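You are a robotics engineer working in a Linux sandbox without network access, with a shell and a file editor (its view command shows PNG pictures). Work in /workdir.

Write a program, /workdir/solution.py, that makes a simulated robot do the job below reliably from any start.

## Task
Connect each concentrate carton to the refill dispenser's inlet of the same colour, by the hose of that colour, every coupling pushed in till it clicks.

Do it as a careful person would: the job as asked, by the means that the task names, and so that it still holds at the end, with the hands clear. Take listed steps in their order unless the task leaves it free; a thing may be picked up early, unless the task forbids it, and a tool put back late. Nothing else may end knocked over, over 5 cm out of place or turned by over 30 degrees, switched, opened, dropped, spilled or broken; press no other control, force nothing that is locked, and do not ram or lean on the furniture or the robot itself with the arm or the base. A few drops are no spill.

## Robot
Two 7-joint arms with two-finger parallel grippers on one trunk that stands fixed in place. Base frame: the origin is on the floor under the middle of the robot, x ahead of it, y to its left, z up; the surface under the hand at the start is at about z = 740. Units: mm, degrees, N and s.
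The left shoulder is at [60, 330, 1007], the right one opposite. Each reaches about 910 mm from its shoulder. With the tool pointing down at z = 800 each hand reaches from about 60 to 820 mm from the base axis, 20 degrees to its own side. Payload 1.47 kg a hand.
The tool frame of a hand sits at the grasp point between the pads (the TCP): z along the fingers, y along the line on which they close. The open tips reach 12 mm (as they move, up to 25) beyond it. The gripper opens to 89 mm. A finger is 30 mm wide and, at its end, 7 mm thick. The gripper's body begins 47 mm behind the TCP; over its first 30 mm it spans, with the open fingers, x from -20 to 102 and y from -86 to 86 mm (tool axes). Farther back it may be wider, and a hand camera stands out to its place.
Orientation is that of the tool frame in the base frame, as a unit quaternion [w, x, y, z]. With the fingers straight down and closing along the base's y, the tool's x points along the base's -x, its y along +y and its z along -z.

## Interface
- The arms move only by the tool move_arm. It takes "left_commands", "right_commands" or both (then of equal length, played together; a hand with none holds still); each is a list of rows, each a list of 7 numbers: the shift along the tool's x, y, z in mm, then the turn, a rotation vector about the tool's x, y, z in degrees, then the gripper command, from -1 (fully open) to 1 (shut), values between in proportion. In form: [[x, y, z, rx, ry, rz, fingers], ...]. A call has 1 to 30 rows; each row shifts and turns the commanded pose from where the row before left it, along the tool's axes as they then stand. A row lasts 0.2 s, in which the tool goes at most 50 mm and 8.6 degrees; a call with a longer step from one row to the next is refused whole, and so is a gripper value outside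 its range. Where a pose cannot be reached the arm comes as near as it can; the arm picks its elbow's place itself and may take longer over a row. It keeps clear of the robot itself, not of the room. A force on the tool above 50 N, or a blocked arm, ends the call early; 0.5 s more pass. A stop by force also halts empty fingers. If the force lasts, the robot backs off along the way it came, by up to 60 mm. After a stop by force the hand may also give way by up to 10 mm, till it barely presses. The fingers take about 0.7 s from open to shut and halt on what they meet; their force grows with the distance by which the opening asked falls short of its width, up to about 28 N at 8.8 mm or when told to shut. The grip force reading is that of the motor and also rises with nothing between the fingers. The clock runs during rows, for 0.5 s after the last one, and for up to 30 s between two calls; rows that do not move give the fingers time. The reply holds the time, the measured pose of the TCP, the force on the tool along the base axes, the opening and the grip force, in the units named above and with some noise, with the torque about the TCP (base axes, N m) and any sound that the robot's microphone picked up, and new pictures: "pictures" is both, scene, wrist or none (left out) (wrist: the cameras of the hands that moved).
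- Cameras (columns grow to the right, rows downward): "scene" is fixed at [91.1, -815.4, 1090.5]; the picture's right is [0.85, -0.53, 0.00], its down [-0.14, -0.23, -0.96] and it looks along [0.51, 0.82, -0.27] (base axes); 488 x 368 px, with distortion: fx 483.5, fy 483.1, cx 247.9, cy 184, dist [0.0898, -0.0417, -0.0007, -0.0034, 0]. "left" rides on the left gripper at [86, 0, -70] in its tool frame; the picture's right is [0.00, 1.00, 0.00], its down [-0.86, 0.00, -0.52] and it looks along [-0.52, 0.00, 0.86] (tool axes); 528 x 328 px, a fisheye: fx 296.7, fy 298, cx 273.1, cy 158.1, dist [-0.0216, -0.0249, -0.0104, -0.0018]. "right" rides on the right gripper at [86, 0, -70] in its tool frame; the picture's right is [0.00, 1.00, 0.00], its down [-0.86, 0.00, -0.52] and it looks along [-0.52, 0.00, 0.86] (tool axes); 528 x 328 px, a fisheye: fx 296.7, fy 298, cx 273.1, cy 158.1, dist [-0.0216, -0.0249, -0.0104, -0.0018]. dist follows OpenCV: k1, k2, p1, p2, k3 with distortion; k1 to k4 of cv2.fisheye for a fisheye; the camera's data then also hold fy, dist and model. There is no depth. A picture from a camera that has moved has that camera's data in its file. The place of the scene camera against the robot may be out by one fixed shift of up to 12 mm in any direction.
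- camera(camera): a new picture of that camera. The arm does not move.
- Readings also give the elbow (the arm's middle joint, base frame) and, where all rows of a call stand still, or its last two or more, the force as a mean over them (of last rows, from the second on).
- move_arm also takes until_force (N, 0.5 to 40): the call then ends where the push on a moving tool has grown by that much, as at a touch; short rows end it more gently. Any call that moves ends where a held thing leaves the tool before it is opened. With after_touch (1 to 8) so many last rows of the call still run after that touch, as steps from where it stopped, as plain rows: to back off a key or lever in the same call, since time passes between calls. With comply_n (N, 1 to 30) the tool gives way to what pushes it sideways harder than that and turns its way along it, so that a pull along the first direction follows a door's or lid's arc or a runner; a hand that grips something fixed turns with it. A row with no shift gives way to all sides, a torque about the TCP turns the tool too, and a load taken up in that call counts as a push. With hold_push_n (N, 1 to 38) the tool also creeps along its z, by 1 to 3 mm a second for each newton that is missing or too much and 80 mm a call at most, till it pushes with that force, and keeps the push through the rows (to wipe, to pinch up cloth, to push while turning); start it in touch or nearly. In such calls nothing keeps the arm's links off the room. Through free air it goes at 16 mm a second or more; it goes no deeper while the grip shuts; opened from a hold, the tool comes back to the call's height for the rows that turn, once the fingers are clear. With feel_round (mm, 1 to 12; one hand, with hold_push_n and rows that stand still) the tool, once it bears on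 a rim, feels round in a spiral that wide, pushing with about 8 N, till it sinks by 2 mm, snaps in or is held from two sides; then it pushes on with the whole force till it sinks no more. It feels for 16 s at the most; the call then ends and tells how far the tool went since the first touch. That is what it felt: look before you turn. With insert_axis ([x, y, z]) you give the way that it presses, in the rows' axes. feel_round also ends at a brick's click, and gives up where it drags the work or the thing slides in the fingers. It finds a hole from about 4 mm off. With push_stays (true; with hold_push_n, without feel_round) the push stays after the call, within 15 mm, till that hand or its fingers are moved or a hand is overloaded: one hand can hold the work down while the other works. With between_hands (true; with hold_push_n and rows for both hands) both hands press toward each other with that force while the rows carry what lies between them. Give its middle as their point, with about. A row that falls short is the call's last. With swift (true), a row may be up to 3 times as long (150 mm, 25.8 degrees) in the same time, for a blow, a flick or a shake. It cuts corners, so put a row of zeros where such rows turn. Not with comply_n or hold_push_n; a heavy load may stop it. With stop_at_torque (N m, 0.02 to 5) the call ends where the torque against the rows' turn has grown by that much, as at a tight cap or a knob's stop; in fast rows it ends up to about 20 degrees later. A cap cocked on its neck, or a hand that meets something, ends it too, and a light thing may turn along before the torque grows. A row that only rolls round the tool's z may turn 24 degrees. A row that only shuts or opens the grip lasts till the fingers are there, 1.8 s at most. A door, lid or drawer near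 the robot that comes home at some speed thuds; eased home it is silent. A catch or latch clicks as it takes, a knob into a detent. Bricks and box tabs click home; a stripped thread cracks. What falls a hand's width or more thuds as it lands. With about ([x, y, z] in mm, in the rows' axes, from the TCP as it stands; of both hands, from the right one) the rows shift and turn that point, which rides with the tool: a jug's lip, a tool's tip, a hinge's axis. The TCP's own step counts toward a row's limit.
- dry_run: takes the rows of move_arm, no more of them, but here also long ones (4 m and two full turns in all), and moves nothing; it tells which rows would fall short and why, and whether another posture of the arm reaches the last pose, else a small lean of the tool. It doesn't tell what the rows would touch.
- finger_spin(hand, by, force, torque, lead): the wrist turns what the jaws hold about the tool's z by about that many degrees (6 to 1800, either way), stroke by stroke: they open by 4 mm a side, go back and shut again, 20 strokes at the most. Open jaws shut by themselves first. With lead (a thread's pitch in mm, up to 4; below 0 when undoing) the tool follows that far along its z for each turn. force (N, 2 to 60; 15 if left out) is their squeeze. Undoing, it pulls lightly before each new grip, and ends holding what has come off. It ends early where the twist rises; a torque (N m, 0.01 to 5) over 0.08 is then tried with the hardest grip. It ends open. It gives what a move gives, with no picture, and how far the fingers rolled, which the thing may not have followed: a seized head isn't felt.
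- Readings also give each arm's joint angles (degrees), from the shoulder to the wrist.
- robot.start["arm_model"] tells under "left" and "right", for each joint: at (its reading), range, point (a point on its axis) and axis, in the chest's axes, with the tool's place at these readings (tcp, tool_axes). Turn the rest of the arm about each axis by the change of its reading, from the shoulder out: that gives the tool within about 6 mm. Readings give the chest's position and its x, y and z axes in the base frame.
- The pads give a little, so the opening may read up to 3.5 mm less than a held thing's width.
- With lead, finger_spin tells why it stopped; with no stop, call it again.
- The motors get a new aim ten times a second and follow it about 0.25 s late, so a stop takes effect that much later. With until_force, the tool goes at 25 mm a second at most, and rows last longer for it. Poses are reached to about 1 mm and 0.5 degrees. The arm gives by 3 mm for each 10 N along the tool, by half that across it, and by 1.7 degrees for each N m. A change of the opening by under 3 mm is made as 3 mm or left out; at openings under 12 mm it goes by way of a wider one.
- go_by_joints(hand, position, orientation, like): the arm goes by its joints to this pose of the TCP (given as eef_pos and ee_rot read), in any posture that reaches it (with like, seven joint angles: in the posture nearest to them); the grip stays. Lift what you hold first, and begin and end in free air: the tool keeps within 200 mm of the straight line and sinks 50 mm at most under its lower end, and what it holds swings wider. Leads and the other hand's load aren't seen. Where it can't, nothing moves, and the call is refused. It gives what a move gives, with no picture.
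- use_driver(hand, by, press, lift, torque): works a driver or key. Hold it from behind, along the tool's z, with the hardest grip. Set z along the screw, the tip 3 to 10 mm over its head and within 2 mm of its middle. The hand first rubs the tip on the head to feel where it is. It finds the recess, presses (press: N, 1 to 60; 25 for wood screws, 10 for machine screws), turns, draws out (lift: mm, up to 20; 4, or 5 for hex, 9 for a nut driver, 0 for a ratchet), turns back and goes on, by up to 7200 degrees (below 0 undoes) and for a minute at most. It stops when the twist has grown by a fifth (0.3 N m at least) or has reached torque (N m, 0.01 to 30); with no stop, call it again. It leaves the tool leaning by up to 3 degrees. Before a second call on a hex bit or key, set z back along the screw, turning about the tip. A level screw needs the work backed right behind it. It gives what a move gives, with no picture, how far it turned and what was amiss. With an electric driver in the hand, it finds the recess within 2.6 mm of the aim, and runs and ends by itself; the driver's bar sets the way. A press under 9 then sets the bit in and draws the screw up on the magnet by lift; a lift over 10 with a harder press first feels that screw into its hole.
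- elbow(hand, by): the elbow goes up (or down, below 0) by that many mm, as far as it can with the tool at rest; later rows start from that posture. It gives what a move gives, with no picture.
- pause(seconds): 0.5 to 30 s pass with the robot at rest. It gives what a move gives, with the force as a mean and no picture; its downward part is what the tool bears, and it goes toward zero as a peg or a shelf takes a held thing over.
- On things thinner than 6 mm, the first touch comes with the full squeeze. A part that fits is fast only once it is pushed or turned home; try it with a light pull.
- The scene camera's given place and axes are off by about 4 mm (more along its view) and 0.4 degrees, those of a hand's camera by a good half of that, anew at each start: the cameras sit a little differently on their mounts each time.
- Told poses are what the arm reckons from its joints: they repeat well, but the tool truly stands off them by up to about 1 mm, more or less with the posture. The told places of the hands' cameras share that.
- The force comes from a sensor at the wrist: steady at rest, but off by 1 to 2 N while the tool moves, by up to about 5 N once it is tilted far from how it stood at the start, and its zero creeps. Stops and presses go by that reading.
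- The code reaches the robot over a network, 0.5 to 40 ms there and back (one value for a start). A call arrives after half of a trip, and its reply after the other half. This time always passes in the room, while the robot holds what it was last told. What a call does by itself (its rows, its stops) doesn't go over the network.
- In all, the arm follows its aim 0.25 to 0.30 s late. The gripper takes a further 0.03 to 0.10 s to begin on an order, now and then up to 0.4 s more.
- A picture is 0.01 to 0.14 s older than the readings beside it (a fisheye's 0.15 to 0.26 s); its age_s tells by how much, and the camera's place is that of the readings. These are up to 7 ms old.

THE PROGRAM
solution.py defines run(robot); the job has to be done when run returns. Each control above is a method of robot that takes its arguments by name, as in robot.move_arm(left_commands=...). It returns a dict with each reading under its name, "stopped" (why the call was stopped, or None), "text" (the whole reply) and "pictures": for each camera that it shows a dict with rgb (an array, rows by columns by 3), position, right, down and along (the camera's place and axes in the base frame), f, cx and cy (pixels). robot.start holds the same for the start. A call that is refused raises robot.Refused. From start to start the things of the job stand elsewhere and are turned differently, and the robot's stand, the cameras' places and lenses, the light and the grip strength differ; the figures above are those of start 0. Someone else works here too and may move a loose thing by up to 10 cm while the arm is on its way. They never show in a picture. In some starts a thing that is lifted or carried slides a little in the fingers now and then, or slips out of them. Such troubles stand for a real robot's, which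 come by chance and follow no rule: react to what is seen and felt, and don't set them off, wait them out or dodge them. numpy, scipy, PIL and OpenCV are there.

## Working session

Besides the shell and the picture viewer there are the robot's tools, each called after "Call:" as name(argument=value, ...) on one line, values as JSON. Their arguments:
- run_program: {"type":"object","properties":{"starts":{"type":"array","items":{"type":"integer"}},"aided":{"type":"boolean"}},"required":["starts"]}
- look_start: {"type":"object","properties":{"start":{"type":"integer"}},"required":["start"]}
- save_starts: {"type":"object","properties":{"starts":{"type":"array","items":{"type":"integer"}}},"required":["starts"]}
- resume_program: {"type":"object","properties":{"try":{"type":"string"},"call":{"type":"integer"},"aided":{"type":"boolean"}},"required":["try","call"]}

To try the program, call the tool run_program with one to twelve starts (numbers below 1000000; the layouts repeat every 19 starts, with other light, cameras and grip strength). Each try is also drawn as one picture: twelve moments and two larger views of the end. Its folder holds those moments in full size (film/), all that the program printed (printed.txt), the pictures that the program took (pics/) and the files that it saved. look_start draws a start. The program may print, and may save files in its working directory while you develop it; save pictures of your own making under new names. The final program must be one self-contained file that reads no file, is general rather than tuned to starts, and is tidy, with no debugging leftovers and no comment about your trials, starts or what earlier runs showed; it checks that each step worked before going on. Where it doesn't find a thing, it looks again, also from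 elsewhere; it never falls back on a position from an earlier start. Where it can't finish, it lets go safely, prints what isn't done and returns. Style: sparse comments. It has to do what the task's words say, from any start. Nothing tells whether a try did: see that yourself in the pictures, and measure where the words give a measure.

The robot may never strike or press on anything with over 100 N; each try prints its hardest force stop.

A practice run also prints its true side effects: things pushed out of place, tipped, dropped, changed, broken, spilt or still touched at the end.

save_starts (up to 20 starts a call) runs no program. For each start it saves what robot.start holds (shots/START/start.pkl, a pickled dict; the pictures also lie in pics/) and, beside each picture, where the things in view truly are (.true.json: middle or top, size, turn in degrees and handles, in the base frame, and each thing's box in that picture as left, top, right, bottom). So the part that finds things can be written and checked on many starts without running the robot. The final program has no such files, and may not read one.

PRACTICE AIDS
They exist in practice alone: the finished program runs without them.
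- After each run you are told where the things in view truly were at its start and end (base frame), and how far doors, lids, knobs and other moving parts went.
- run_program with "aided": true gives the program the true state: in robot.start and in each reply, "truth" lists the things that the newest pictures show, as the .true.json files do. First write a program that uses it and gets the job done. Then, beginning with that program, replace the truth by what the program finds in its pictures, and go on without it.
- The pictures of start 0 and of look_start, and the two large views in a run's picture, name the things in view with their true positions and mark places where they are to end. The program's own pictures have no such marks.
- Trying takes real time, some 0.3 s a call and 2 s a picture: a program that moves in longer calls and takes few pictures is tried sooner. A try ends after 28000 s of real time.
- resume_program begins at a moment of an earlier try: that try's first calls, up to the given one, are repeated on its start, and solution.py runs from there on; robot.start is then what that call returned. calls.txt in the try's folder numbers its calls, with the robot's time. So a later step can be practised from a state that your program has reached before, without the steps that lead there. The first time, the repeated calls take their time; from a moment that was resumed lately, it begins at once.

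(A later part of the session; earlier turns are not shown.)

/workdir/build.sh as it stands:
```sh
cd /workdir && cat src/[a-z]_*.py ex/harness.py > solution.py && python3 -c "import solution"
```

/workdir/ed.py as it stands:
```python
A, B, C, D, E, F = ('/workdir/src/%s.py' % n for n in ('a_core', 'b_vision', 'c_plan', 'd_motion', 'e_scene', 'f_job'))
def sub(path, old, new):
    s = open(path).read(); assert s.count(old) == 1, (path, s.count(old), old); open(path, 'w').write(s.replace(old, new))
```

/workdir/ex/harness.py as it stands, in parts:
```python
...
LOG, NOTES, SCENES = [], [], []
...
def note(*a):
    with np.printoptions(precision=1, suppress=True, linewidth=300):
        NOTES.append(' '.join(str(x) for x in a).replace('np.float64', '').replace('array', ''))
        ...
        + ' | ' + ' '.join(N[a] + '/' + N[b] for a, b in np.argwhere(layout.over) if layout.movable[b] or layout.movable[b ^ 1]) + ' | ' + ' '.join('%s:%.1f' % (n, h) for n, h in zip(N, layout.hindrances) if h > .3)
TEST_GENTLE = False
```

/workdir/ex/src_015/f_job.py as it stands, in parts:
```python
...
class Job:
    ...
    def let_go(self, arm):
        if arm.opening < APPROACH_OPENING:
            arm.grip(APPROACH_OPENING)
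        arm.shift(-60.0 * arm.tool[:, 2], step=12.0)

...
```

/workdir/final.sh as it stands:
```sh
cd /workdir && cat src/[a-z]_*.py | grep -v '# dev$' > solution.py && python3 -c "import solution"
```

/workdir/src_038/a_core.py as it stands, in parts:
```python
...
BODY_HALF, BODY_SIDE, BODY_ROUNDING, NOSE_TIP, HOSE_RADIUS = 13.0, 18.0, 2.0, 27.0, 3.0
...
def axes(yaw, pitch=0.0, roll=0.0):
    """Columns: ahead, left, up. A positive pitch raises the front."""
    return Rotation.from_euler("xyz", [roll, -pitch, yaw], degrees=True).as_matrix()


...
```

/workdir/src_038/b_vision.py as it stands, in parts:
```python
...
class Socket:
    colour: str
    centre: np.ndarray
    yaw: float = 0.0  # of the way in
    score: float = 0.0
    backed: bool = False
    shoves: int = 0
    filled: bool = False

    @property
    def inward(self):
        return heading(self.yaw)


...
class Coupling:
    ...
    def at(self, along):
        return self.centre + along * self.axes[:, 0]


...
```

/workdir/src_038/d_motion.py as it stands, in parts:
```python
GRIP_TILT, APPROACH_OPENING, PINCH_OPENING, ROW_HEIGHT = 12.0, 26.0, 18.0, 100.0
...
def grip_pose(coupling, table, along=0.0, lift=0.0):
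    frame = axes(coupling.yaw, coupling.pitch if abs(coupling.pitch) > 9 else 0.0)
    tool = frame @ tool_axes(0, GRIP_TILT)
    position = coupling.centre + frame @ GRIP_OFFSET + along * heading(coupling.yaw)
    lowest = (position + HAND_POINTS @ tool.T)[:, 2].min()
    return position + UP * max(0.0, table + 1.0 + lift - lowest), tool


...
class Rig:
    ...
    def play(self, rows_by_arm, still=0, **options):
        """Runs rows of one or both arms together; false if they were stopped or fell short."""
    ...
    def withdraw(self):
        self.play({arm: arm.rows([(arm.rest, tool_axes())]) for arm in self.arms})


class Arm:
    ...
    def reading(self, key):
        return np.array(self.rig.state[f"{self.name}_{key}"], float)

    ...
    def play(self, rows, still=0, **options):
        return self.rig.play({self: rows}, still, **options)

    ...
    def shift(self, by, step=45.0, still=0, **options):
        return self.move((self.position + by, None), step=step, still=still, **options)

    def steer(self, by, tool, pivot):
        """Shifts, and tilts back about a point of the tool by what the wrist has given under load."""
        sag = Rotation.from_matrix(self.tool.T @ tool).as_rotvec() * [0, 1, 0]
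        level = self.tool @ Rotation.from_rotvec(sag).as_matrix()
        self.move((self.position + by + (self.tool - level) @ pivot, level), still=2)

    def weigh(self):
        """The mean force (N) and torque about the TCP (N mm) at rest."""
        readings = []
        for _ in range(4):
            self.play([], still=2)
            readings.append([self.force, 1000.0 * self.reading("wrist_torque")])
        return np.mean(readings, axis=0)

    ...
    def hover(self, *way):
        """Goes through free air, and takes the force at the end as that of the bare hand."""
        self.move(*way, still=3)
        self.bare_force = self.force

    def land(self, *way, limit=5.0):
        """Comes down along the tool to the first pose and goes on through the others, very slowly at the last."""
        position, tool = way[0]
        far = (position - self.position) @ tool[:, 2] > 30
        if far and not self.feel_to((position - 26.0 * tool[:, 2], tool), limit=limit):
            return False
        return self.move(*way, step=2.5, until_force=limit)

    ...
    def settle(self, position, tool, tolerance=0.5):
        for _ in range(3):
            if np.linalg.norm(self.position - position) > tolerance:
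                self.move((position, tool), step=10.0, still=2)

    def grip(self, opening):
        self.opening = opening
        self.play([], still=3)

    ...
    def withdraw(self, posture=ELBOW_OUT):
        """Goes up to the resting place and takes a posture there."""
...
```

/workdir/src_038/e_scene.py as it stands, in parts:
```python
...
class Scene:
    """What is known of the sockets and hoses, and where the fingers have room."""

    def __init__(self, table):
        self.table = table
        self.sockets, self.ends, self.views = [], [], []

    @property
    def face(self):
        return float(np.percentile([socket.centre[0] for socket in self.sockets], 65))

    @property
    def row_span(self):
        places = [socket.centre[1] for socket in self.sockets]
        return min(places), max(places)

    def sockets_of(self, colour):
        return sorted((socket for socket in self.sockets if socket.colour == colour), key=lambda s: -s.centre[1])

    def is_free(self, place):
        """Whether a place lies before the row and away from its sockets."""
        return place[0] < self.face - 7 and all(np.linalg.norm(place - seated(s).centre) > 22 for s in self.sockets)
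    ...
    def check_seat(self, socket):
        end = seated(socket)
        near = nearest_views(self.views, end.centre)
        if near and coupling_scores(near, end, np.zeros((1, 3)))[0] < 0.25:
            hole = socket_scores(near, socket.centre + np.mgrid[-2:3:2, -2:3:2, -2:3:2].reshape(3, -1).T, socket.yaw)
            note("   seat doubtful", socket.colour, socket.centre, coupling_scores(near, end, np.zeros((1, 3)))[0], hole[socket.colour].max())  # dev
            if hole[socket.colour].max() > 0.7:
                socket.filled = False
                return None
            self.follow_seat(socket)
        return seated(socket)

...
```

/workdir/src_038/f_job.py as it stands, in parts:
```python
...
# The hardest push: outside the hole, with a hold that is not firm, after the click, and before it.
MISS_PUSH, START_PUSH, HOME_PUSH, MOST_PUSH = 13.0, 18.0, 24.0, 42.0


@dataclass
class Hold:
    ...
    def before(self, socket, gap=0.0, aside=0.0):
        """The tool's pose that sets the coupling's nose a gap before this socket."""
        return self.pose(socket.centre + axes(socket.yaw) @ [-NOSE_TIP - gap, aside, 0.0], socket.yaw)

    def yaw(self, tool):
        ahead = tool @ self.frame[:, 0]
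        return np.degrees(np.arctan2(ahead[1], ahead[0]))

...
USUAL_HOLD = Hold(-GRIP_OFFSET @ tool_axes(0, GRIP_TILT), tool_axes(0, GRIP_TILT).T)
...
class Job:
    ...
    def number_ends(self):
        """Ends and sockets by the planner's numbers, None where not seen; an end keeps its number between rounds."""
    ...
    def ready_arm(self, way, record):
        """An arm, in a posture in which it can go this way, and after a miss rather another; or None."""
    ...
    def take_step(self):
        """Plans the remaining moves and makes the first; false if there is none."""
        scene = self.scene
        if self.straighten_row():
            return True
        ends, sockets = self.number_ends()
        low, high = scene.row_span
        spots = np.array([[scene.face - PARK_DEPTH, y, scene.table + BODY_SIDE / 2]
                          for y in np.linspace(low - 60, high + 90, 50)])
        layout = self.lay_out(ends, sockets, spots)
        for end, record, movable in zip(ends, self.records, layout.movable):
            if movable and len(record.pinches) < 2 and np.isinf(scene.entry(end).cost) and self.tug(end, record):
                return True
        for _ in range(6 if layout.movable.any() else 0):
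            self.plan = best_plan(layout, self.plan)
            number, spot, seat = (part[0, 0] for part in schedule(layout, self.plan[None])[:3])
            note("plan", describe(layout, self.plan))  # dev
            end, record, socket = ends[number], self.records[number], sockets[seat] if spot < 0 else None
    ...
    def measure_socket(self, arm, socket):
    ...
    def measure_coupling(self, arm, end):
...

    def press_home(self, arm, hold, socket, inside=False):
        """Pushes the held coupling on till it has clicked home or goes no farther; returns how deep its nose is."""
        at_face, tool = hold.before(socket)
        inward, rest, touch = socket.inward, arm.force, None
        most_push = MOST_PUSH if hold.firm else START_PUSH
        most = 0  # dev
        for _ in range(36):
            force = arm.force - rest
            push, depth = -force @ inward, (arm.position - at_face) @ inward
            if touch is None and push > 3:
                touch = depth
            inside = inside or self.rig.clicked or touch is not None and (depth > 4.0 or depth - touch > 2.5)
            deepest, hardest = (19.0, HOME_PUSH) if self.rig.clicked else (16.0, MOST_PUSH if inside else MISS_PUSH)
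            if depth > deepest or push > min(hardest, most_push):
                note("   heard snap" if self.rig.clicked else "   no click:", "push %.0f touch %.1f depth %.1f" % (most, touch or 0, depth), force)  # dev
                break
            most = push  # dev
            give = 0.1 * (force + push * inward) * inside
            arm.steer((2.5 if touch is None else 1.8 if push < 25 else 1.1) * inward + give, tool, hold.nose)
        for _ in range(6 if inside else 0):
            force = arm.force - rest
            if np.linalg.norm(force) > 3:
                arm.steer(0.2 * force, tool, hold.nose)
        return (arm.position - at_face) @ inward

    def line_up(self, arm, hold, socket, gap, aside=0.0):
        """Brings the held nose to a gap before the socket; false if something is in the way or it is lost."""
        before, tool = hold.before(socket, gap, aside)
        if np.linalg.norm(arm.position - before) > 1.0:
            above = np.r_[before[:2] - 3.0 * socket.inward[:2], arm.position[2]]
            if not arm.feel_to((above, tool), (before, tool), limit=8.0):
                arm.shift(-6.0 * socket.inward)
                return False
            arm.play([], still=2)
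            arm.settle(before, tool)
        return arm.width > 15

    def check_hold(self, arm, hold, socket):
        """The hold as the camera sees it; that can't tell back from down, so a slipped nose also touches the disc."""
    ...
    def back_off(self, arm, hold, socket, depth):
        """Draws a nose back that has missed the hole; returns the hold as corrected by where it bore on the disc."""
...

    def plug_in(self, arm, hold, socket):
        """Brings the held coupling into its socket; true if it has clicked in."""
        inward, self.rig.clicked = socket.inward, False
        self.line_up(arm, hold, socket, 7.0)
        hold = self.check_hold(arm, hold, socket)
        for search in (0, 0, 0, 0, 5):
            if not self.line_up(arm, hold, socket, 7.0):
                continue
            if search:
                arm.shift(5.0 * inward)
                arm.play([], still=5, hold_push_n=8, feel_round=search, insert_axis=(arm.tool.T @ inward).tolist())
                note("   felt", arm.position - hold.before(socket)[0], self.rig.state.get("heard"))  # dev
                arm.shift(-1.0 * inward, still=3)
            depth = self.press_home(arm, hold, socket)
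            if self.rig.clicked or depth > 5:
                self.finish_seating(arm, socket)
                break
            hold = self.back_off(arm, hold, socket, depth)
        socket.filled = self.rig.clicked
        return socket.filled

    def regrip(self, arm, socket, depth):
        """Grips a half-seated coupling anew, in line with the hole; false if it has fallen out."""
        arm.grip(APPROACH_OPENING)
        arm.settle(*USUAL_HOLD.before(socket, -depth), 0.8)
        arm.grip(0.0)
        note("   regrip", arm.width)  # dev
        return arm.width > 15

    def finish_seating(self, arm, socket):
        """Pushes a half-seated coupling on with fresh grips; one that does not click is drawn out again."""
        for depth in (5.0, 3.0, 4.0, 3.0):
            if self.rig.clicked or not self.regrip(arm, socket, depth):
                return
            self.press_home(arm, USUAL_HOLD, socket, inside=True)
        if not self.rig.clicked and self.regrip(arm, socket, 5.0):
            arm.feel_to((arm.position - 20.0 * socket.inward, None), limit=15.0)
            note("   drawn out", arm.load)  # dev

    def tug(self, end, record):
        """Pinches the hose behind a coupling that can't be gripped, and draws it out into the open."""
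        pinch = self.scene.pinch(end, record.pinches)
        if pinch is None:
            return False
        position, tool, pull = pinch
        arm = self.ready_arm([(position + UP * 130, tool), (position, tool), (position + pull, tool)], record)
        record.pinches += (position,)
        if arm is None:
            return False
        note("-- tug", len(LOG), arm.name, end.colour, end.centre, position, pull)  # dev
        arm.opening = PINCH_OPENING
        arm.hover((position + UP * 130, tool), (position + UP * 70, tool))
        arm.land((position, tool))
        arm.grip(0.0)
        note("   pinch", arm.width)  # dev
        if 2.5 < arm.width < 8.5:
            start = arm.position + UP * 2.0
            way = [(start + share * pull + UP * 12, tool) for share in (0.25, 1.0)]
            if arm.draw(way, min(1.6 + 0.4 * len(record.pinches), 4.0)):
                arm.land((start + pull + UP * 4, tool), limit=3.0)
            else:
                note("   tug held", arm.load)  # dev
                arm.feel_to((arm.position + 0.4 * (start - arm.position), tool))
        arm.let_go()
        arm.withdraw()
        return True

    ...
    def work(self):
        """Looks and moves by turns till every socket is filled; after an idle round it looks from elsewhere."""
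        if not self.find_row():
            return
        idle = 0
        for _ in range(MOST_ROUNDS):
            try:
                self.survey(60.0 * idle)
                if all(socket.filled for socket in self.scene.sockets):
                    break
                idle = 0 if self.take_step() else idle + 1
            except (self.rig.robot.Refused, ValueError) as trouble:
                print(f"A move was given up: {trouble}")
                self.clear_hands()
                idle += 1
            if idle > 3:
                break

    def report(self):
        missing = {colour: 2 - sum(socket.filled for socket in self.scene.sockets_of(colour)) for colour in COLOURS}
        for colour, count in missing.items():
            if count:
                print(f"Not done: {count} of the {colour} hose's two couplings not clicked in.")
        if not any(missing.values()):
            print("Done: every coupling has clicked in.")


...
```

```bash
cd /workdir && python3 - <<'E'
from ed import *
import re
s=open(F).read()
a=s.index('    def press_home('); b=s.index('    def line_up(')
s=s[:a]+'''    def press_home(self, arm, hold, socket, unloaded, inside=False):
        """Pushes the held coupling on till it has clicked home or goes no farther; returns how deep its nose is."""
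        at_face, tool = hold.before(socket)
        inward, pivot, touch, pitch = socket.inward, hold.nose - 5.0 * hold.frame[:, 0], None, 0.0
        most_push = MOST_PUSH if hold.firm else START_PUSH
        most = 0  # dev
        for _ in range(44):
            force, torque = arm.wrench - unloaded
            push, depth = -force @ inward, (arm.position - at_face) @ inward
            if touch is None and push > 3:
                touch = depth
            inside = inside or self.rig.clicked or touch is not None and (depth > 4.0 or depth - touch > 2.5)
            deepest, hardest = (19.0, HOME_PUSH) if self.rig.clicked else (16.0, MOST_PUSH if inside else MISS_PUSH)
            if depth > deepest or push > min(hardest, most_push):
                note("   heard snap" if self.rig.clicked else "   no click:", "push %.0f touch %.1f depth %.1f pitch %.1f yaw %.1f>%.1f" % (most, touch or 0, depth, pitch, socket.yaw, hold.yaw(arm.tool)), force)  # dev
                break
            most = push  # dev
            # A nose that is bent binds in the hole, so under a hard push the hand turns with the moment on it.
            turn = EASING * (torque - np.cross(arm.tool @ pivot, force)) * (push > BINDING_PUSH)
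            pitch = np.clip(pitch - turn[1], -6.0, 6.0)
            tool = axes(socket.yaw, pitch) @ hold.frame.T
            step = 2.5 if touch is None else 1.8 if push < 25 else 1.1
            arm.steer(step * inward + 0.1 * (force + push * inward) * inside, tool, pivot, np.clip(turn[2], -1.0, 1.0))
        for _ in range(6 if inside else 0):
            force = arm.force - unloaded[0]
            if np.linalg.norm(force) > 3:
                arm.steer(0.2 * force, tool, pivot)
        return (arm.position - at_face) @ inward

'''+s[b:]
a=s.index('    def plug_in('); b=s.index('    def tug(')
s=s[:a]+'''    def plug_in(self, arm, hold, socket):
        """Brings the held coupling into its socket; false if its nose has not gone in."""
        inward, self.rig.clicked = socket.inward, False
        self.line_up(arm, hold, socket, 7.0)
        hold = self.check_hold(arm, hold, socket)
        for search in (0, 0, 0, 0, 5):
            if not self.line_up(arm, hold, socket, 7.0):
                continue
            unloaded = arm.weigh()
            if search:
                arm.shift(5.0 * inward)
                arm.play([], still=5, hold_push_n=8, feel_round=search, insert_axis=(arm.tool.T @ inward).tolist())
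                note("   felt", arm.position - hold.before(socket)[0], self.rig.state.get("heard"))  # dev
                arm.shift(-1.0 * inward, still=3)
            depth = self.press_home(arm, hold, socket, unloaded)
            if self.rig.clicked or depth > 5:
                self.finish_seating(arm, socket, 0 if TEST_RESEAT else 2)  # dev
                return True  # dev
                self.finish_seating(arm, socket, 2)
                return True
            hold = self.back_off(arm, hold, socket, depth)
        return False

    def finish_seating(self, arm, socket, regrips):
        """With the fingers round a coupling whose nose is in: pushes with fresh grips till it has clicked."""
        socket.filled = True
        for _ in range(regrips):
            if self.rig.clicked:
                break
            # The push may have swung the carton, and the hand with it.
            aside = axes(socket.yaw)[:, 1]
            socket.centre = socket.centre + aside * (aside @ (arm.position + arm.tool @ USUAL_HOLD.nose - socket.centre))
            socket.yaw = USUAL_HOLD.yaw(arm.tool)
            arm.grip(APPROACH_OPENING)
            arm.settle(*USUAL_HOLD.before(socket, -REGRIP_DEPTH), 0.8)
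            unloaded = arm.weigh()
            arm.grip(0.0)
            note("   regrip", arm.width)  # dev
            if arm.width < 15:
                break
            self.press_home(arm, USUAL_HOLD, socket, unloaded, inside=True)
        socket.home = self.rig.clicked

    def reseat(self, end, record):
        """Goes back to a coupling that has not clicked in, if possible with another grip; false if out of reach."""
        socket, self.rig.clicked = end.socket, False
        position, tool = grip_pose(end, self.scene.table)
        record.misses += 1
        arm = self.ready_arm([(position + [-50, 0, 130], tool), (position, tool)], record)
        if arm is None:
            return False
        seen = self.measure_coupling(arm, end)
        note("-- reseat", len(LOG), arm.name, end.colour, socket.centre, seen and (seen.at(NOSE_TIP - CATCH_DEPTH), round(seen.yaw), round(seen.pitch), round(seen.score, 2)))  # dev
        if seen is None or abs(seen.centre[2] - socket.centre[2]) > 8:
            socket.filled = not self.measure_socket(arm, socket)
        else:
            socket.centre[:2], socket.yaw = seen.at(NOSE_TIP - CATCH_DEPTH)[:2], seen.yaw
            position, tool = USUAL_HOLD.before(socket, -REGRIP_DEPTH)
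            arm.opening = APPROACH_OPENING
            arm.hover((np.r_[(position - 75.0 * tool[:, 2])[:2], arm.position[2]], tool))
            if arm.land((position, tool)):
                self.finish_seating(arm, socket, 1)
            arm.let_go()
        arm.withdraw()
        return True

'''+s[b:]
open(F,'w').write(s)
sub(F,'''        ends, sockets = self.number_ends()
        low, high''','''        ends, sockets = self.number_ends()
        for end, record in zip(ends, self.records):
            if end and end.socket and not end.socket.home and record.misses < 5 and self.reseat(end, record):
                return True
        low, high''')
sub(F,'MISS_PUSH, START_PUSH, HOME_PUSH, MOST_PUSH = 13.0, 18.0, 24.0, 42.0\n','''MISS_PUSH, START_PUSH, HOME_PUSH, MOST_PUSH = 13.0, 18.0, 24.0, 42.0
BINDING_PUSH, EASING = 22.0, 0.006  # N; degrees for each N mm
CATCH_DEPTH, REGRIP_DEPTH = 10.0, 5.0  # of the nose: where it waits to click, and where a fresh grip takes it to be
''')
sub(F,'if all(socket.filled for socket in self.scene.sockets):','if all(socket.home for socket in self.scene.sockets):')
sub(F,'till every socket is filled;','till every coupling is home;')
sub(F,'sum(socket.filled for socket in self.scene.sockets_of(colour))','sum(socket.home for socket in self.scene.sockets_of(colour))')
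sub(B,'    filled: bool = False\n','    filled: bool = False  # a nose is in it,\n    home: bool = False  # and has clicked\n')
sub(E,'                socket.filled = False\n','                socket.filled = socket.home = False\n')
sub(D,'''    def steer(self, by, tool, pivot):
        """Shifts, and tilts back about a point of the tool by what the wrist has given under load."""
        sag = Rotation.from_matrix(self.tool.T @ tool).as_rotvec() * [0, 1, 0]
        level = self.tool @ Rotation.from_rotvec(sag).as_matrix()
''','''    def steer(self, by, tool, pivot, swivel=0.0):
        """Shifts and swivels, and tilts back about a point of the tool by what the wrist has given under load."""
        sag = Rotation.from_matrix(self.tool.T @ tool).as_rotvec() * [0, 1, 0]
        level = axes(swivel) @ self.tool @ Rotation.from_rotvec(sag).as_matrix()
''')
sub(D,'''        """The mean force (N) and torque about the TCP (N mm) at rest."""
        readings = []
        for _ in range(4):
            self.play([], still=2)
            readings.append([self.force, 1000.0 * self.reading("wrist_torque")])
''','''        """The mean wrench at rest."""
        readings = []
        for _ in range(4):
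            self.play([], still=2)
            readings.append(self.wrench)
''')
sub(D,'''    @property
    def load(self):''','''    @property
    def wrench(self):
        """The force (N) and the torque about the TCP (N mm)."""
        return np.array([self.force, 1000.0 * self.reading("wrist_torque")])

    @property
    def load(self):''')
E
echo 'TEST_RESEAT = False' >> ex/harness.py
sed -n 213,235p src/f_job.py; sed -n 33,70p src/e_scene.py
```

```text
            record.misses, record.pinches = 0, ()
            start = arm.position + arm.tool @ hold.centre
            if socket:
                goal = socket.centre - (NOSE_TIP + 25.0) * socket.inward
            most_pull = min(3.0 + len(record.snags), 7.0)
            if not self.carry(arm, hold, end, goal, socket.yaw if socket else 0.0, most_pull):
                note("FAILED carry")  # dev
                record.snags += (goal[1],)
                if arm.width > 15:
                    here = arm.position + arm.tool @ hold.centre
                    share = min(1.0, 60.0 / (np.linalg.norm(start - here) + 1))
                    self.set_down(arm, hold, here + share * (start - here))
            elif socket is None:
                record.parkings += 1
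                self.set_down(arm, hold, goal)
            elif not self.plug_in(arm, hold, socket) and arm.width > 15:
                note("FAILED plug")  # dev
                record.snags += (socket.centre[1],)
                self.set_down(arm, hold, socket.centre - PARK_DEPTH * socket.inward)
            record.place = arm.position + arm.tool @ hold.centre
        arm.let_go()

    def measure_socket(self, arm, socket):
        return place[0] < self.face - 7 and all(np.linalg.norm(place - seated(s).centre) > 22 for s in self.sockets)

    def update(self, views):
        """Checks the filled sockets, and finds and follows the hoses."""
        self.views, self.ends = views, []
        low, high = self.row_span
        area = (self.face - 380, low - 190), (self.face - 10, high + 230)
        for colour in COLOURS:
            known = [self.check_seat(socket) for socket in self.sockets_of(colour) if socket.filled]
            self.ends += find_ends(views, colour, self.table, area, [end for end in known if end], self.is_free)

    def check_seat(self, socket):
        end = seated(socket)
        near = nearest_views(self.views, end.centre)
        if near and coupling_scores(near, end, np.zeros((1, 3)))[0] < 0.25:
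            hole = socket_scores(near, socket.centre + np.mgrid[-2:3:2, -2:3:2, -2:3:2].reshape(3, -1).T, socket.yaw)
            note("   seat doubtful", socket.colour, socket.centre, coupling_scores(near, end, np.zeros((1, 3)))[0], hole[socket.colour].max())  # dev
            if hole[socket.colour].max() > 0.7:
                socket.filled = socket.home = False
                return None
            self.follow_seat(socket)
        return seated(socket)

    def follow_seat(self, socket):
        """Finds a filled socket again that has been moved, by the coupling that stands out of it."""
        centre, found = seated(socket).centre, []
        for place in thick_places(self.views, socket.colour, self.table, centre[:2] - 120, centre[:2] + [30, 120])[:4]:
            near = nearest_views(self.views, place)
            if near and place[2] > self.table + 20:
                level = np.r_[place[:2], centre[2]]
                found.append(match_coupling(near, socket.colour, level, self.table, range(-60, 61, 15)))
        for seen in sorted(found, key=lambda seen: np.linalg.norm(seen.centre - centre)):
            own = all(np.linalg.norm(seen.centre - seated(other).centre) > 22
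                      for other in self.sockets if other is not socket)
            if own and seen.score > 0.5 and abs(seen.centre[2] - centre[2]) < 7 and abs(seen.pitch) < 12:
                note("   seat moved", socket.colour, socket.centre, seen.centre, seen.yaw)  # dev
                socket.centre[:2], socket.yaw = seen.at(BODY_HALF - 1)[:2], seen.yaw
                return
```

```bash
cd /workdir && sh build.sh && sed -i 's/^TEST_GENTLE = False/TEST_GENTLE = True/; s/^TEST_RESEAT = False/TEST_RESEAT = True/' solution.py && tail -3 solution.py
```

```text
        + ' | ' + ' '.join(N[a] + '/' + N[b] for a, b in np.argwhere(layout.over) if layout.movable[b] or layout.movable[b ^ 1]) + ' | ' + ' '.join('%s:%.1f' % (n, h) for n, h in zip(N, layout.hindrances) if h > .3)
TEST_GENTLE = True
TEST_RESEAT = True
```

Call:
run_program(starts=[205,77,197,195,193], aided=true)

```text
start 205: the program ran to its end; ended at 2460 s after 1301 calls; force stops 0; side effects: none; picture: runs/046_start205/film.png
truly, at the start (base frame, mm): purple hose middle [329.0, 139.0, 774.0]; purple hose coupling middle [421.0, 245.0, 751.0], turned -41.0 degrees; purple hose coupling middle [463.0, 155.0, 752.0], turned 8.0 degrees; blue hose middle [347.0, 406.0, 744.0]; blue hose coupling middle [488.0, 414.0, 749.0], turned -103.0 degrees; blue hose coupling middle [469.0, 336.0, 749.0], turned -103.0 degrees; pink hose middle [365.0, 60.0, 744.0]; pink hose coupling middle [508.0, 58.0, 749.0], turned -105.0 degrees; pink hose coupling middle [482.0, -16.0, 749.0], turned -106.0 degrees; green hose middle [311.0, -177.0, 744.0]; green hose coupling middle [397.0, -288.0, 749.0], turned -126.0 degrees; green hose coupling middle [442.0, -229.0, 749.0], turned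 -129.0 degrees; yellow hose middle [357.0, -117.0, 748.0]; yellow hose coupling middle [477.0, -55.0, 749.0], turned -49.0 degrees; yellow hose coupling middle [462.0, -37.0, 749.0], turned -69.0 degrees; refill dispenser middle [633.0, -5.0, 875.0], turned -90.0 degrees
truly, at the end (base frame, mm): purple hose middle [424.0, 185.0, 768.0]; purple hose coupling middle [539.0, 36.0, 780.0], turned 89.0 degrees; purple hose coupling middle [539.0, 339.0, 780.0], turned 91.0 degrees; blue hose middle [458.0, 94.0, 775.0]; blue hose coupling middle [539.0, 244.0, 780.0], turned -88.0 degrees; blue hose coupling middle [538.0, -44.0, 780.0], turned -93.0 degrees; pink hose middle [406.0, 111.0, 757.0]; pink hose coupling middle [539.0, 155.0, 780.0], turned -90.0 degrees; pink hose coupling middle [539.0, 76.0, 780.0], turned -90.0 degrees; green hose middle [407.0, -87.0, 758.0]; green hose coupling middle [539.0, -165.0, 780.0], turned -90.0 degrees; green hose coupling middle [539.0, -4.0, 780.0], turned -90.0 degrees; yellow hose middle [408.0, -177.0, 760.0]; yellow hose coupling middle [539.0, -267.0, 780.0], turned -91.0 degrees; yellow hose coupling middle [538.0, -85.0, 780.0], turned -89.0 degrees; bleach carton middle [633.0, 339.0, 790.0], turned -90.0 degrees
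Done: every coupling has clicked in.

start 77: the program ran to its end; ended at 2944 s after 1572 calls; force stops 0; side effects: none; picture: runs/046_start77/film.png
truly, at the start (base frame, mm): purple hose middle [363.0, 212.0, 744.0]; purple hose coupling middle [504.0, 219.0, 749.0], turned -103.0 degrees; purple hose coupling middle [485.0, 142.0, 749.0], turned -104.0 degrees; blue hose middle [313.0, 250.0, 746.0]; blue hose coupling middle [392.0, 370.0, 749.0], turned -47.0 degrees; blue hose coupling middle [421.0, 325.0, 750.0], turned -38.0 degrees; pink hose middle [342.0, 3.0, 746.0]; pink hose coupling middle [457.0, 94.0, 749.0], turned -67.0 degrees; pink hose coupling middle [475.0, 18.0, 749.0], turned -63.0 degrees; green hose middle [315.0, -149.0, 744.0]; green hose coupling middle [389.0, -257.0, 749.0], turned -123.0 degrees; green hose coupling middle [454.0, -208.0, 749.0], turned -126.0 degrees; yellow hose middle [306.0, -102.0, 748.0]; yellow hose coupling middle [435.0, -82.0, 750.0], turned -66.0 degrees; yellow hose coupling middle [436.0, -52.0, 750.0], turned -82.0 degrees; hand wash carton middle [632.0, 155.0, 790.0], turned -90.0 degrees
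truly, at the end (base frame, mm): purple hose middle [425.0, 189.0, 761.0]; purple hose coupling middle [539.0, 345.0, 780.0], turned -88.0 degrees; purple hose coupling middle [539.0, 35.0, 780.0], turned -92.0 degrees; blue hose middle [421.0, 100.0, 765.0]; blue hose coupling middle [539.0, 244.0, 780.0], turned -88.0 degrees; blue hose coupling middle [539.0, -45.0, 780.0], turned -91.0 degrees; pink hose middle [428.0, 54.0, 760.0]; pink hose coupling middle [539.0, 154.0, 780.0], turned -88.0 degrees; pink hose coupling middle [539.0, 74.0, 780.0], turned -88.0 degrees; green hose middle [408.0, -88.0, 758.0]; green hose coupling middle [539.0, -166.0, 780.0], turned -90.0 degrees; green hose coupling middle [539.0, -6.0, 780.0], turned -89.0 degrees; yellow hose middle [434.0, -141.0, 763.0]; yellow hose coupling middle [539.0, -299.0, 780.0], turned -92.0 degrees; yellow hose coupling middle [539.0, -85.0, 780.0], turned -92.0 degrees; bleach carton middle [633.0, 346.0, 790.0], turned -90.0 degrees
Done: every coupling has clicked in.

start 197: the program ran to its end; ended at 2616 s after 1358 calls; force stops 0; side effects: none; picture: runs/046_start197/film.png
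truly, at the start (base frame, mm): purple hose middle [479.0, 92.0, 746.0]; purple hose coupling middle [612.0, 126.0, 749.0], turned -91.0 degrees; purple hose coupling middle [615.0, 69.0, 749.0], turned -84.0 degrees; blue hose middle [505.0, 269.0, 744.0]; blue hose coupling middle [634.0, 324.0, 749.0], turned -83.0 degrees; blue hose coupling middle [644.0, 245.0, 749.0], turned -83.0 degrees; pink hose middle [488.0, 66.0, 746.0]; pink hose coupling middle [634.0, 88.0, 749.0], turned -93.0 degrees; pink hose coupling middle [611.0, 30.0, 749.0], turned -87.0 degrees; green hose middle [473.0, -215.0, 744.0]; green hose coupling middle [583.0, -305.0, 749.0], turned -113.0 degrees; green hose coupling middle [614.0, -231.0, 749.0], turned -113.0 degrees; yellow hose middle [503.0, -42.0, 744.0]; yellow hose coupling middle [608.0, -137.0, 749.0], turned -118.0 degrees; yellow hose coupling middle [639.0, -72.0, 749.0], turned -116.0 degrees
truly, at the end (base frame, mm): purple hose middle [571.0, 185.0, 775.0]; purple hose coupling middle [689.0, 335.0, 780.0], turned -89.0 degrees; purple hose coupling middle [689.0, 36.0, 780.0], turned -91.0 degrees; blue hose middle [570.0, 101.0, 765.0]; blue hose coupling middle [689.0, 245.0, 780.0], turned -88.0 degrees; blue hose coupling middle [689.0, -44.0, 780.0], turned -92.0 degrees; pink hose middle [556.0, 108.0, 758.0]; pink hose coupling middle [689.0, 156.0, 779.0], turned -90.0 degrees; pink hose coupling middle [689.0, 75.0, 780.0], turned -89.0 degrees; green hose middle [557.0, -83.0, 758.0]; green hose coupling middle [689.0, -164.0, 780.0], turned -91.0 degrees; green hose coupling middle [689.0, -4.0, 780.0], turned -90.0 degrees; yellow hose middle [557.0, -168.0, 760.0]; yellow hose coupling middle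 [689.0, -255.0, 780.0], turned -90.0 degrees; yellow hose coupling middle [689.0, -84.0, 780.0], turned -89.0 degrees
Done: every coupling has clicked in.

start 195: the program ran to its end; ended at 1982 s after 1100 calls; force stops 0; side effects: none; picture: runs/046_start195/film.png
truly, at the start (base frame, mm): purple hose middle [353.0, 211.0, 745.0]; purple hose coupling middle [492.0, 212.0, 749.0], turned -108.0 degrees; purple hose coupling middle [473.0, 135.0, 749.0], turned -105.0 degrees; blue hose middle [300.0, 312.0, 745.0]; blue hose coupling middle [422.0, 381.0, 749.0], turned -75.0 degrees; blue hose coupling middle [428.0, 339.0, 749.0], turned -61.0 degrees; pink hose middle [311.0, 61.0, 744.0]; pink hose coupling middle [451.0, 80.0, 749.0], turned -99.0 degrees; pink hose coupling middle [439.0, 1.0, 749.0], turned -99.0 degrees; green hose middle [318.0, -148.0, 744.0]; green hose coupling middle [453.0, -190.0, 749.0], turned -90.0 degrees; green hose coupling middle [454.0, -110.0, 749.0], turned -91.0 degrees; yellow hose middle [311.0, -102.0, 745.0]; yellow hose coupling middle [446.0, -145.0, 749.0], turned -91.0 degrees; yellow hose coupling middle [447.0, -65.0, 749.0], turned -91.0 degrees; whitener carton middle [633.0, -165.0, 790.0], turned -90.0 degrees
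truly, at the end (base frame, mm): purple hose middle [423.0, 189.0, 763.0]; purple hose coupling middle [539.0, 339.0, 780.0], turned -89.0 degrees; purple hose coupling middle [539.0, 36.0, 780.0], turned -92.0 degrees; blue hose middle [421.0, 102.0, 764.0]; blue hose coupling middle [539.0, 245.0, 780.0], turned -89.0 degrees; blue hose coupling middle [539.0, -44.0, 780.0], turned -92.0 degrees; pink hose middle [407.0, 103.0, 757.0]; pink hose coupling middle [539.0, 155.0, 780.0], turned -90.0 degrees; pink hose coupling middle [539.0, 75.0, 780.0], turned -90.0 degrees; green hose middle [407.0, -81.0, 761.0]; green hose coupling middle [539.0, -165.0, 780.0], turned -90.0 degrees; green hose coupling middle [539.0, -5.0, 780.0], turned -89.0 degrees; yellow hose middle [408.0, -174.0, 760.0]; yellow hose coupling middle [540.0, -260.0, 780.0], turned -90.0 degrees; yellow hose coupling middle [539.0, -85.0, 780.0], turned -90.0 degrees; bleach carton middle [633.0, 340.0, 790.0], turned -89.0 degrees
Done: every coupling has clicked in.

start 193: the program ran to its end; ended at 2079 s after 1157 calls; force stops 0; side effects: none; picture: runs/046_start193/film.png
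truly, at the start (base frame, mm): purple hose middle [273.0, 68.0, 744.0]; purple hose coupling middle [403.0, 124.0, 749.0], turned -83.0 degrees; purple hose coupling middle [413.0, 45.0, 749.0], turned -83.0 degrees; blue hose middle [316.0, 304.0, 744.0]; blue hose coupling middle [436.0, 379.0, 749.0], turned -75.0 degrees; blue hose coupling middle [457.0, 301.0, 749.0], turned -75.0 degrees; pink hose middle [356.0, 57.0, 745.0]; pink hose coupling middle [494.0, 97.0, 749.0], turned -96.0 degrees; pink hose coupling middle [486.0, 17.0, 749.0], turned -96.0 degrees; green hose middle [329.0, -209.0, 744.0]; green hose coupling middle [441.0, -288.0, 749.0], turned -109.0 degrees; green hose coupling middle [475.0, -215.0, 749.0], turned -106.0 degrees; yellow hose middle [354.0, -78.0, 744.0]; yellow hose coupling middle [493.0, -115.0, 749.0], turned -89.0 degrees; yellow hose coupling middle [486.0, -35.0, 749.0], turned -88.0 degrees; whitener carton middle [632.0, -165.0, 790.0], turned -90.0 degrees
truly, at the end (base frame, mm): purple hose middle [424.0, 186.0, 758.0]; purple hose coupling middle [539.0, 335.0, 780.0], turned -89.0 degrees; purple hose coupling middle [539.0, 36.0, 780.0], turned -92.0 degrees; blue hose middle [421.0, 101.0, 764.0]; blue hose coupling middle [539.0, 245.0, 780.0], turned -89.0 degrees; blue hose coupling middle [539.0, -44.0, 780.0], turned -92.0 degrees; pink hose middle [407.0, 106.0, 758.0]; pink hose coupling middle [539.0, 155.0, 780.0], turned -90.0 degrees; pink hose coupling middle [539.0, 75.0, 780.0], turned -90.0 degrees; green hose middle [407.0, -83.0, 763.0]; green hose coupling middle [539.0, -165.0, 780.0], turned -90.0 degrees; green hose coupling middle [539.0, -5.0, 780.0], turned -90.0 degrees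; yellow hose middle [408.0, -168.0, 759.0]; yellow hose coupling middle [539.0, -255.0, 779.0], turned -91.0 degrees; yellow hose coupling middle [539.0, -85.0, 780.0], turned -90.0 degrees; bleach carton middle [633.0, 335.0, 790.0], turned -90.0 degrees
Done: every coupling has clicked in.
```

```bash
cd /workdir && sh final.sh; for d in runs/046_*; do echo "== $d reseats $(grep -c -- '-- reseat' $d/notes.txt) regrips $(grep -c regrip $d/notes.txt)"; grep -A2 -- '-- reseat' $d/notes.txt | grep -v '^--$' | python3 -c "
import sys,re
L=sys.stdin.read().split('-- reseat')[1:]
for b in L:
    l=b.split('\n'); print(re.sub(r'\s+',' ',l[0])[:95],'|',re.sub(r'\s+',' ',l[1])[:14],'|',re.sub(r'\s+',' ',l[2])[:70])
"; grep -E 'seat doubtful|seat moved|FAILED' $d/notes.txt | cut -c1-100; done
```

```text
== runs/046_start193 reseats 9 regrips 9
 88 right pink [549.2 73.9 780.7] (([546.6, 73.5, 778.8]), 0, 2, (0.76)) |  regrip 18.0 |  heard snap push 24 touch 5.0 depth 12.0 pitch -0.7 yaw 0.2>0.2 [-27.6
 220 left yellow [547.5 -86.2 780.2] (([554.4, -84.1, 785.1]), 2, 3, (0.61)) |  regrip 18.0 |  heard snap push 22 touch 4.7 depth 11.2 pitch 0.3 yaw 1.7>0.0 [-25.4 
 378 left pink [548.6 153.7 781. ] (([554. , 154.3, 786.4]), 1, 5, (0.59)) |  regrip 18.0 |  heard snap push 22 touch 5.5 depth 10.4 pitch 0.2 yaw 0.9>0.8 [-25.3 
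 563 right blue [550.2 -46. 781. ] (([554.2, -47.5, 786.6]), -2, 8, (0.62)) |  regrip 18.0 |  heard snap push 21 touch 5.2 depth 9.9 pitch 0.1 yaw -2.5>-1.8 [-24.1
 659 left purple [550. 33.4 779.3] (([548.6, 33.7, 779.3]), -2, 1, (0.74)) |  regrip 18.0 |  no click: push 39 touch 5.2 depth 16.0 pitch 1.8 yaw -1.7>-0.4 [-38.8
 718 right purple [548.6 34.1 779.3] (([553.9, 34.3, 786.4]), -1, 9, (0.66)) |  regrip 18.0 |  heard snap push 32 touch 4.7 depth 8.7 pitch -0.6 yaw -0.3>-0.8 [-26.
 821 left blue [548.7 243.3 780.3] (([546.9, 245.9, 778.7]), 3, 2, (0.77)) |  regrip 18.0 |  heard snap push 23 touch 5.3 depth 14.4 pitch -4.5 yaw 3.8>0.6 [-24.8
 928 left green [549.5 -6.6 779.7] (([547.3, -5.2, 781.2]), 3, 1, (0.77)) |  regrip 18.0 |  heard snap push 23 touch 4.3 depth 10.1 pitch -1.2 yaw 2.2>0.6 [-25.4
 1065 right yellow [ 548.6 -256.1 779.8] (([ 546.3, -255.3, 782.3]), 0, 3, (0.64)) |  regrip 18.4 |  heard snap push 24 touch 5.2 depth 10.1 pitch -0.3 yaw -0.2>-0.3 [-24
== runs/046_start195 reseats 9 regrips 9
 80 right pink [549.5 75.2 780.1] (([552.3, 74.2, 786.4]), -2, 7, (0.68)) |  regrip 18.0 |  heard snap push 21 touch 4.5 depth 10.1 pitch 0.0 yaw -1.4>-0.5 [-25.
 206 left purple [550. 338.7 779.8] (([549.6, 339.7, 779.3]), 1, 0, (0.73)) |  regrip 18.0 |  heard snap push 23 touch 5.2 depth 9.3 pitch -0.2 yaw 1.3>1.2 [-27.4 
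 307 right yellow [ 543.2 -261.1 779.5] (([ 546.3, -259.3, 781.1]), -1, 2, (0.65)) |  regrip 18.0 |  heard snap push 21 touch 4.9 depth 9.8 pitch 0.0 yaw -0.5>0.1 [-25.9 
 430 right blue [549.2 -44.2 780.5] (([544.3, -44. , 778.2]), 0, 4, (0.76)) |  regrip 18.0 |  heard snap push 21 touch 5.0 depth 13.8 pitch -3.7 yaw -0.3>-1.1 [-24
 547 right purple [550.4 35.9 779.9] (([547.6, 35.2, 778.3]), -3, -1, (0.76)) |  regrip 18.0 |  heard snap push 24 touch 5.3 depth 11.5 pitch -1.7 yaw -2.6>-0.6 [-26
 707 left pink [549.1 155.1 780.2] (([555.1, 155.6, 785.3]), 1, 7, (0.58)) |  regrip 18.0 |  heard snap push 23 touch 4.9 depth 10.0 pitch 0.0 yaw 0.9>0.2 [-25.6 
 810 left green [548.6 -4.6 779.6] (([548.3, -3.5, 779.9]), 2, 0, (0.76)) |  regrip 18.0 |  heard snap push 20 touch 5.3 depth 10.0 pitch 0.3 yaw 2.3>1.5 [-24.3 
 937 left yellow [548.4 -84.5 778.8] (([553.8, -83.4, 785.4]), 1, 5, (0.72)) |  regrip 18.0 |  heard snap push 21 touch 4.4 depth 9.4 pitch 0.4 yaw 1.2>0.3 [-24.7 2
 1064 right green [ 548.8 -165.3 779.3] (([ 546.9, -165.1, 780.9]), -1, -1, (0.74)) |  regrip 18.4 |  heard snap push 22 touch 4.9 depth 10.3 pitch 0.0 yaw -1.0>-0.4 [-25.
== runs/046_start197 reseats 9 regrips 9
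 108 left purple [699.2 335.8 780. ] (([704.9, 337. , 786.3]), 1, 8, (0.59)) |  regrip 18.0 |  heard snap push 23 touch 5.6 depth 10.4 pitch 0.4 yaw 1.1>0.3 [-27.4 
 211 right yellow [698.8 -84.5 779.9] (([697.6, -84.2, 780. ]), 1, 1, (0.77)) |  regrip 18.4 |  heard snap push 20 touch 4.2 depth 9.2 pitch 0.1 yaw 0.7>0.3 [-26.5 -
 426 right green [699.1 -4.7 779.7] (([704. , -4.9, 785.2]), 0, 5, (0.68)) |  regrip 18.0 |  heard snap push 22 touch 5.0 depth 9.9 pitch 0.0 yaw -0.5>-0.2 [-27.5
 598 right green [ 699.2 -164.5 779.9] (([ 697.7, -164.3, 780. ]), 0, -1, (0.76)) |  regrip 18.4 |  heard snap push 35 touch 4.9 depth 10.0 pitch 0.7 yaw -0.5>-0.6 [-27.
 723 right yellow [ 699.4 -254.7 779.8] (([ 698. , -254.3, 783.1]), -1, 1, (0.58)) |  regrip 18.0 |  heard snap push 22 touch 6.0 depth 10.7 pitch 0.7 yaw -1.2>-0.8 [-26.
 1010 left blue [699.3 245.7 780.1] (([699.5, 246.8, 778.5]), 3, 0, (0.75)) |  regrip 18.0 |  heard snap push 29 touch 4.8 depth 9.8 pitch 0.0 yaw 2.8>1.2 [-24.1 -
 1111 left pink [700.4 75.7 780.7] (([704.6, 75.7, 785.6]), -1, 7, (0.63)) |  regrip 18.0 |  heard snap push 21 touch 4.6 depth 9.6 pitch 0.0 yaw -1.7>-1.1 [-24.8
 1206 right purple [701.4 35.9 779.9] (([703.1, 36. , 786.5]), -1, 7, (0.72)) |  regrip 18.0 |  heard snap push 23 touch 5.1 depth 9.9 pitch -0.3 yaw -1.0>-0.0 [-28.
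 1322 left pink [699.3 155.5 781.3] (([698.5, 156.6, 778.2]), 1, -1, (0.74)) |  regrip 18.0 |  heard snap push 33 touch 4.6 depth 10.3 pitch -0.1 yaw 1.1>0.2 [-24.2
FAILED carry
FAILED pick
== runs/046_start205 reseats 10 regrips 10
 192 left purple [548.6 337.8 779.1] (([545.7, 338.7, 776.7]), 1, -2, (0.76)) |  regrip 18.4 |  heard snap push 33 touch 5.1 depth 14.7 pitch -1.4 yaw 0.8>0.5 [-24.6
 294 left pink [548. 155.8 779.5] (([552.3, 157. , 786.5]), 1, 7, (0.62)) |  regrip 18.0 |  heard snap push 22 touch 5.3 depth 10.9 pitch -1.4 yaw 1.3>0.2 [-25. 
 392 right pink [547.6 75.9 779.6] (([554.4, 75.3, 783.6]), -1, 5, (0.6)) |  regrip 18.0 |  heard snap push 24 touch 5.1 depth 10.6 pitch -0.4 yaw -0.9>0.0 [-24.
 492 right purple [548.6 36.2 779.7] (([555.7, 35.9, 783.6]), -1, 6, (0.65)) |  regrip 18.0 |  heard snap push 24 touch 5.2 depth 9.7 pitch -1.4 yaw -0.8>-0.1 [-27.
 646 left green [550. -4.3 779.9] (([547.5, -2.7, 778.9]), 2, -1, (0.78)) |  regrip 18.0 |  heard snap push 23 touch 4.3 depth 9.1 pitch 0.7 yaw 1.8>-0.5 [-25. -
 748 right green [ 549.6 -165.1 779.9] (([ 548.8, -164.5, 779.8]), -1, 0, (0.73)) |  regrip 18.0 |  heard snap push 21 touch 4.9 depth 9.5 pitch 0.5 yaw -0.7>-0.6 [-26. 
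 901 left blue [548.1 245.6 779.1] (([552.4, 246.5, 784.6]), 1, 6, (0.65)) |  regrip 18.0 |  heard snap push 21 touch 4.4 depth 8.8 pitch 0.5 yaw 1.6>1.4 [-24.8 -
 1042 right yellow [ 548.3 -257.2 780. ] (([ 545.4, -257.5, 783.3]), -5, 6, (0.67)) |  regrip 18.0 |  heard snap push 34 touch 4.9 depth 13.9 pitch -1.6 yaw -4.9>-2.3 [-27
 1166 right yellow [548.6 -83.6 779.5] (([554.2, -83. , 784.2]), 2, 3, (0.68)) |  regrip 18.0 |  heard snap push 22 touch 5.3 depth 9.2 pitch 0.0 yaw 2.2>2.3 [-24.7 -
 1266 right blue [548.7 -43.7 779.7] (([556.5, -45.5, 780.4]), -4, 1, (0.62)) |  regrip 18.0 |  heard snap push 23 touch 4.9 depth 8.5 pitch 0.2 yaw -3.4>-2.8 [-26.6
   seat doubtful yellow [ 545.4 -257.9  780. ] 0.04998149079619907 0.16819665
   seat doubtful yellow [ 545.4 -257.9  780. ] 0.05420652814791538 0.25006244
   seat doubtful yellow [ 545.4 -257.9  780. ] 0.0541910664178431 0.17481254
   seat doubtful yellow [ 545.4 -257.9  780. ] 0.054786567692644894 0.16683748
   seat doubtful yellow [ 545.4 -257.9  780. ] 0.05171290400903672 0.16732863
   seat doubtful yellow [ 545.4 -257.9  780. ] 0.04965931930928491 0.17464054
== runs/046_start77 reseats 10 regrips 9
 77 right pink [548.9 74.3 780. ] (([553.2, 74.6, 784.7]), -1, 6, (0.65)) |  regrip 18.0 |  heard snap push 23 touch 4.7 depth 10.6 pitch -0.2 yaw -1.1>0.1 [-25.
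 361 left blue [548.9 244.3 780. ] (([554.3, 245.6, 785.7]), 0, 7, (0.65)) |  regrip 18.0 |  heard snap push 20 touch 4.7 depth 9.9 pitch 0.8 yaw 0.0>0.2 [-24.8 0
 632 left yellow [549.1 -84.6 779.2] (([553.3, -84.7, 790.1]), 2, 15, (0.6)) |  regrip 18.0 |  heard snap push 21 touch 4.4 depth 9.7 pitch 0.6 yaw 2.1>0.7 [-25.6 2
 733 left green [550.1 -5.8 779.1] (([549. , -5.3, 779.1]), 1, -1, (0.72)) |  regrip 18.0 |  heard snap push 29 touch 4.6 depth 8.6 pitch 1.6 yaw 1.0>0.4 [-25.7 1
 833 right green [ 549.1 -165.5 779.3] (([ 548. , -165.6, 780. ]), -1, 0, (0.75)) |  regrip 18.0 |  heard snap push 32 touch 4.8 depth 10.0 pitch 1.0 yaw -1.0>-0.7 [-26.
 959 right blue [549.3 -46.2 780.4] None |  socket blue [ | survey 971 pi(46,116,0)24/1.0/30 pu(86,293,1)5/1.0/30 pu(69,146,1)-17/
 1058 right purple [549.5 33.9 780.3] (([554.6, 34.2, 785.3]), -1, 6, (0.7)) |  regrip 18.3 |  heard snap push 21 touch 5.1 depth 9.1 pitch 0.0 yaw -0.6>-0.4 [-24.1
 1231 left pink [549.3 154.4 779.8] (([555.5, 154.7, 783.5]), 3, 5, (0.56)) |  regrip 18.0 |  heard snap push 21 touch 4.8 depth 10.0 pitch -0.4 yaw 2.6>1.8 [-24.4
 1341 left purple [549.1 336.8 779.1] (([546.6, 337.7, 779.2]), 6, 0, (0.76)) |  regrip 18.0 |  heard snap push 36 touch 6.0 depth 14.5 pitch -0.1 yaw 6.1>1.7 [-29.2
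 1528 right yellow [ 547.8 -290.8 779.4] (([ 545.4, -291.2, 782.7]), -5, 3, (0.63)) |  regrip 18.0 |  heard snap push 39 touch 4.9 depth 14.1 pitch -0.3 yaw -5.4>-2.4 [-31
FAILED carry
   seat doubtful blue [549.3 -46.2 780.4] 0.043442528766309385 0.6666667
   seat doubtful purple [546.5 338.1 779.1] 0.0347353000252042 0.39234504
   seat moved purple [546.5 338.1 779.1] [538.2 344.7 781.1] 3.6745663926630527
FAILED carry
   seat doubtful yellow [ 545.4 -290.9  779.4] 0.0456558249425143 0.187018
```

```bash
cd /workdir && python3 - <<'E'
from ed import *
s=open(F).read()
a=s.index('    def finish_seating('); b=s.index('    def reseat(')
s=s[:a]+'''    def follow_hand(self, arm, socket):
        """A push may swing a carton square; its socket is then where the hand has gone with it."""
        aside, nose = axes(socket.yaw)[:, 1], arm.position + arm.tool @ USUAL_HOLD.nose
        socket.centre = socket.centre + aside * (aside @ (nose - socket.centre))
        socket.yaw = USUAL_HOLD.yaw(arm.tool)

    def finish_seating(self, arm, socket, regrips):
        """With the fingers round a coupling whose nose is in: pushes with fresh grips till it has clicked."""
        socket.filled = True
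        self.follow_hand(arm, socket)
        for _ in range(regrips):
            if self.rig.clicked:
                break
            arm.grip(APPROACH_OPENING)
            arm.settle(*USUAL_HOLD.before(socket, -REGRIP_DEPTH), 0.8)
            unloaded = arm.weigh()
            arm.grip(0.0)
            note("   regrip", arm.width)  # dev
            if arm.width < 15:
                break
            self.press_home(arm, USUAL_HOLD, socket, unloaded, inside=True)
            self.follow_hand(arm, socket)
        socket.home = self.rig.clicked

'''+s[b:]
open(F,'w').write(s)
E
sh final.sh; grep -n -E '^.{121,}$|TEST_|note\(|# dev' solution.py; python3 -m pyflakes solution.py 2>/dev/null; diff solution_038.py solution.py | grep -c '^[<>]'; md5sum solution.py; cp solution.py solution_047.py; grep -n -A18 'def plug_in' solution.py
```

```text
122
78604a6b1fe7a3c49f717319bb641821  solution.py
1553:    def plug_in(self, arm, hold, socket):
1554-        """Brings the held coupling into its socket; false if its nose has not gone in."""
1555-        inward, self.rig.clicked = socket.inward, False
1556-        self.line_up(arm, hold, socket, 7.0)
1557-        hold = self.check_hold(arm, hold, socket)
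1558-        for search in (0, 0, 0, 0, 5):
1559-            if not self.line_up(arm, hold, socket, 7.0):
1560-                continue
1561-            unloaded = arm.weigh()
1562-            if search:
1563-                arm.shift(5.0 * inward)
1564-                arm.play([], still=5, hold_push_n=8, feel_round=search, insert_axis=(arm.tool.T @ inward).tolist())
1565-                arm.shift(-1.0 * inward, still=3)
1566-            depth = self.press_home(arm, hold, socket, unloaded)
1567-            if self.rig.clicked or depth > 5:
1568-                self.finish_seating(arm, socket, 2)
1569-                return True
1570-            hold = self.back_off(arm, hold, socket, depth)
1571-        return False
```

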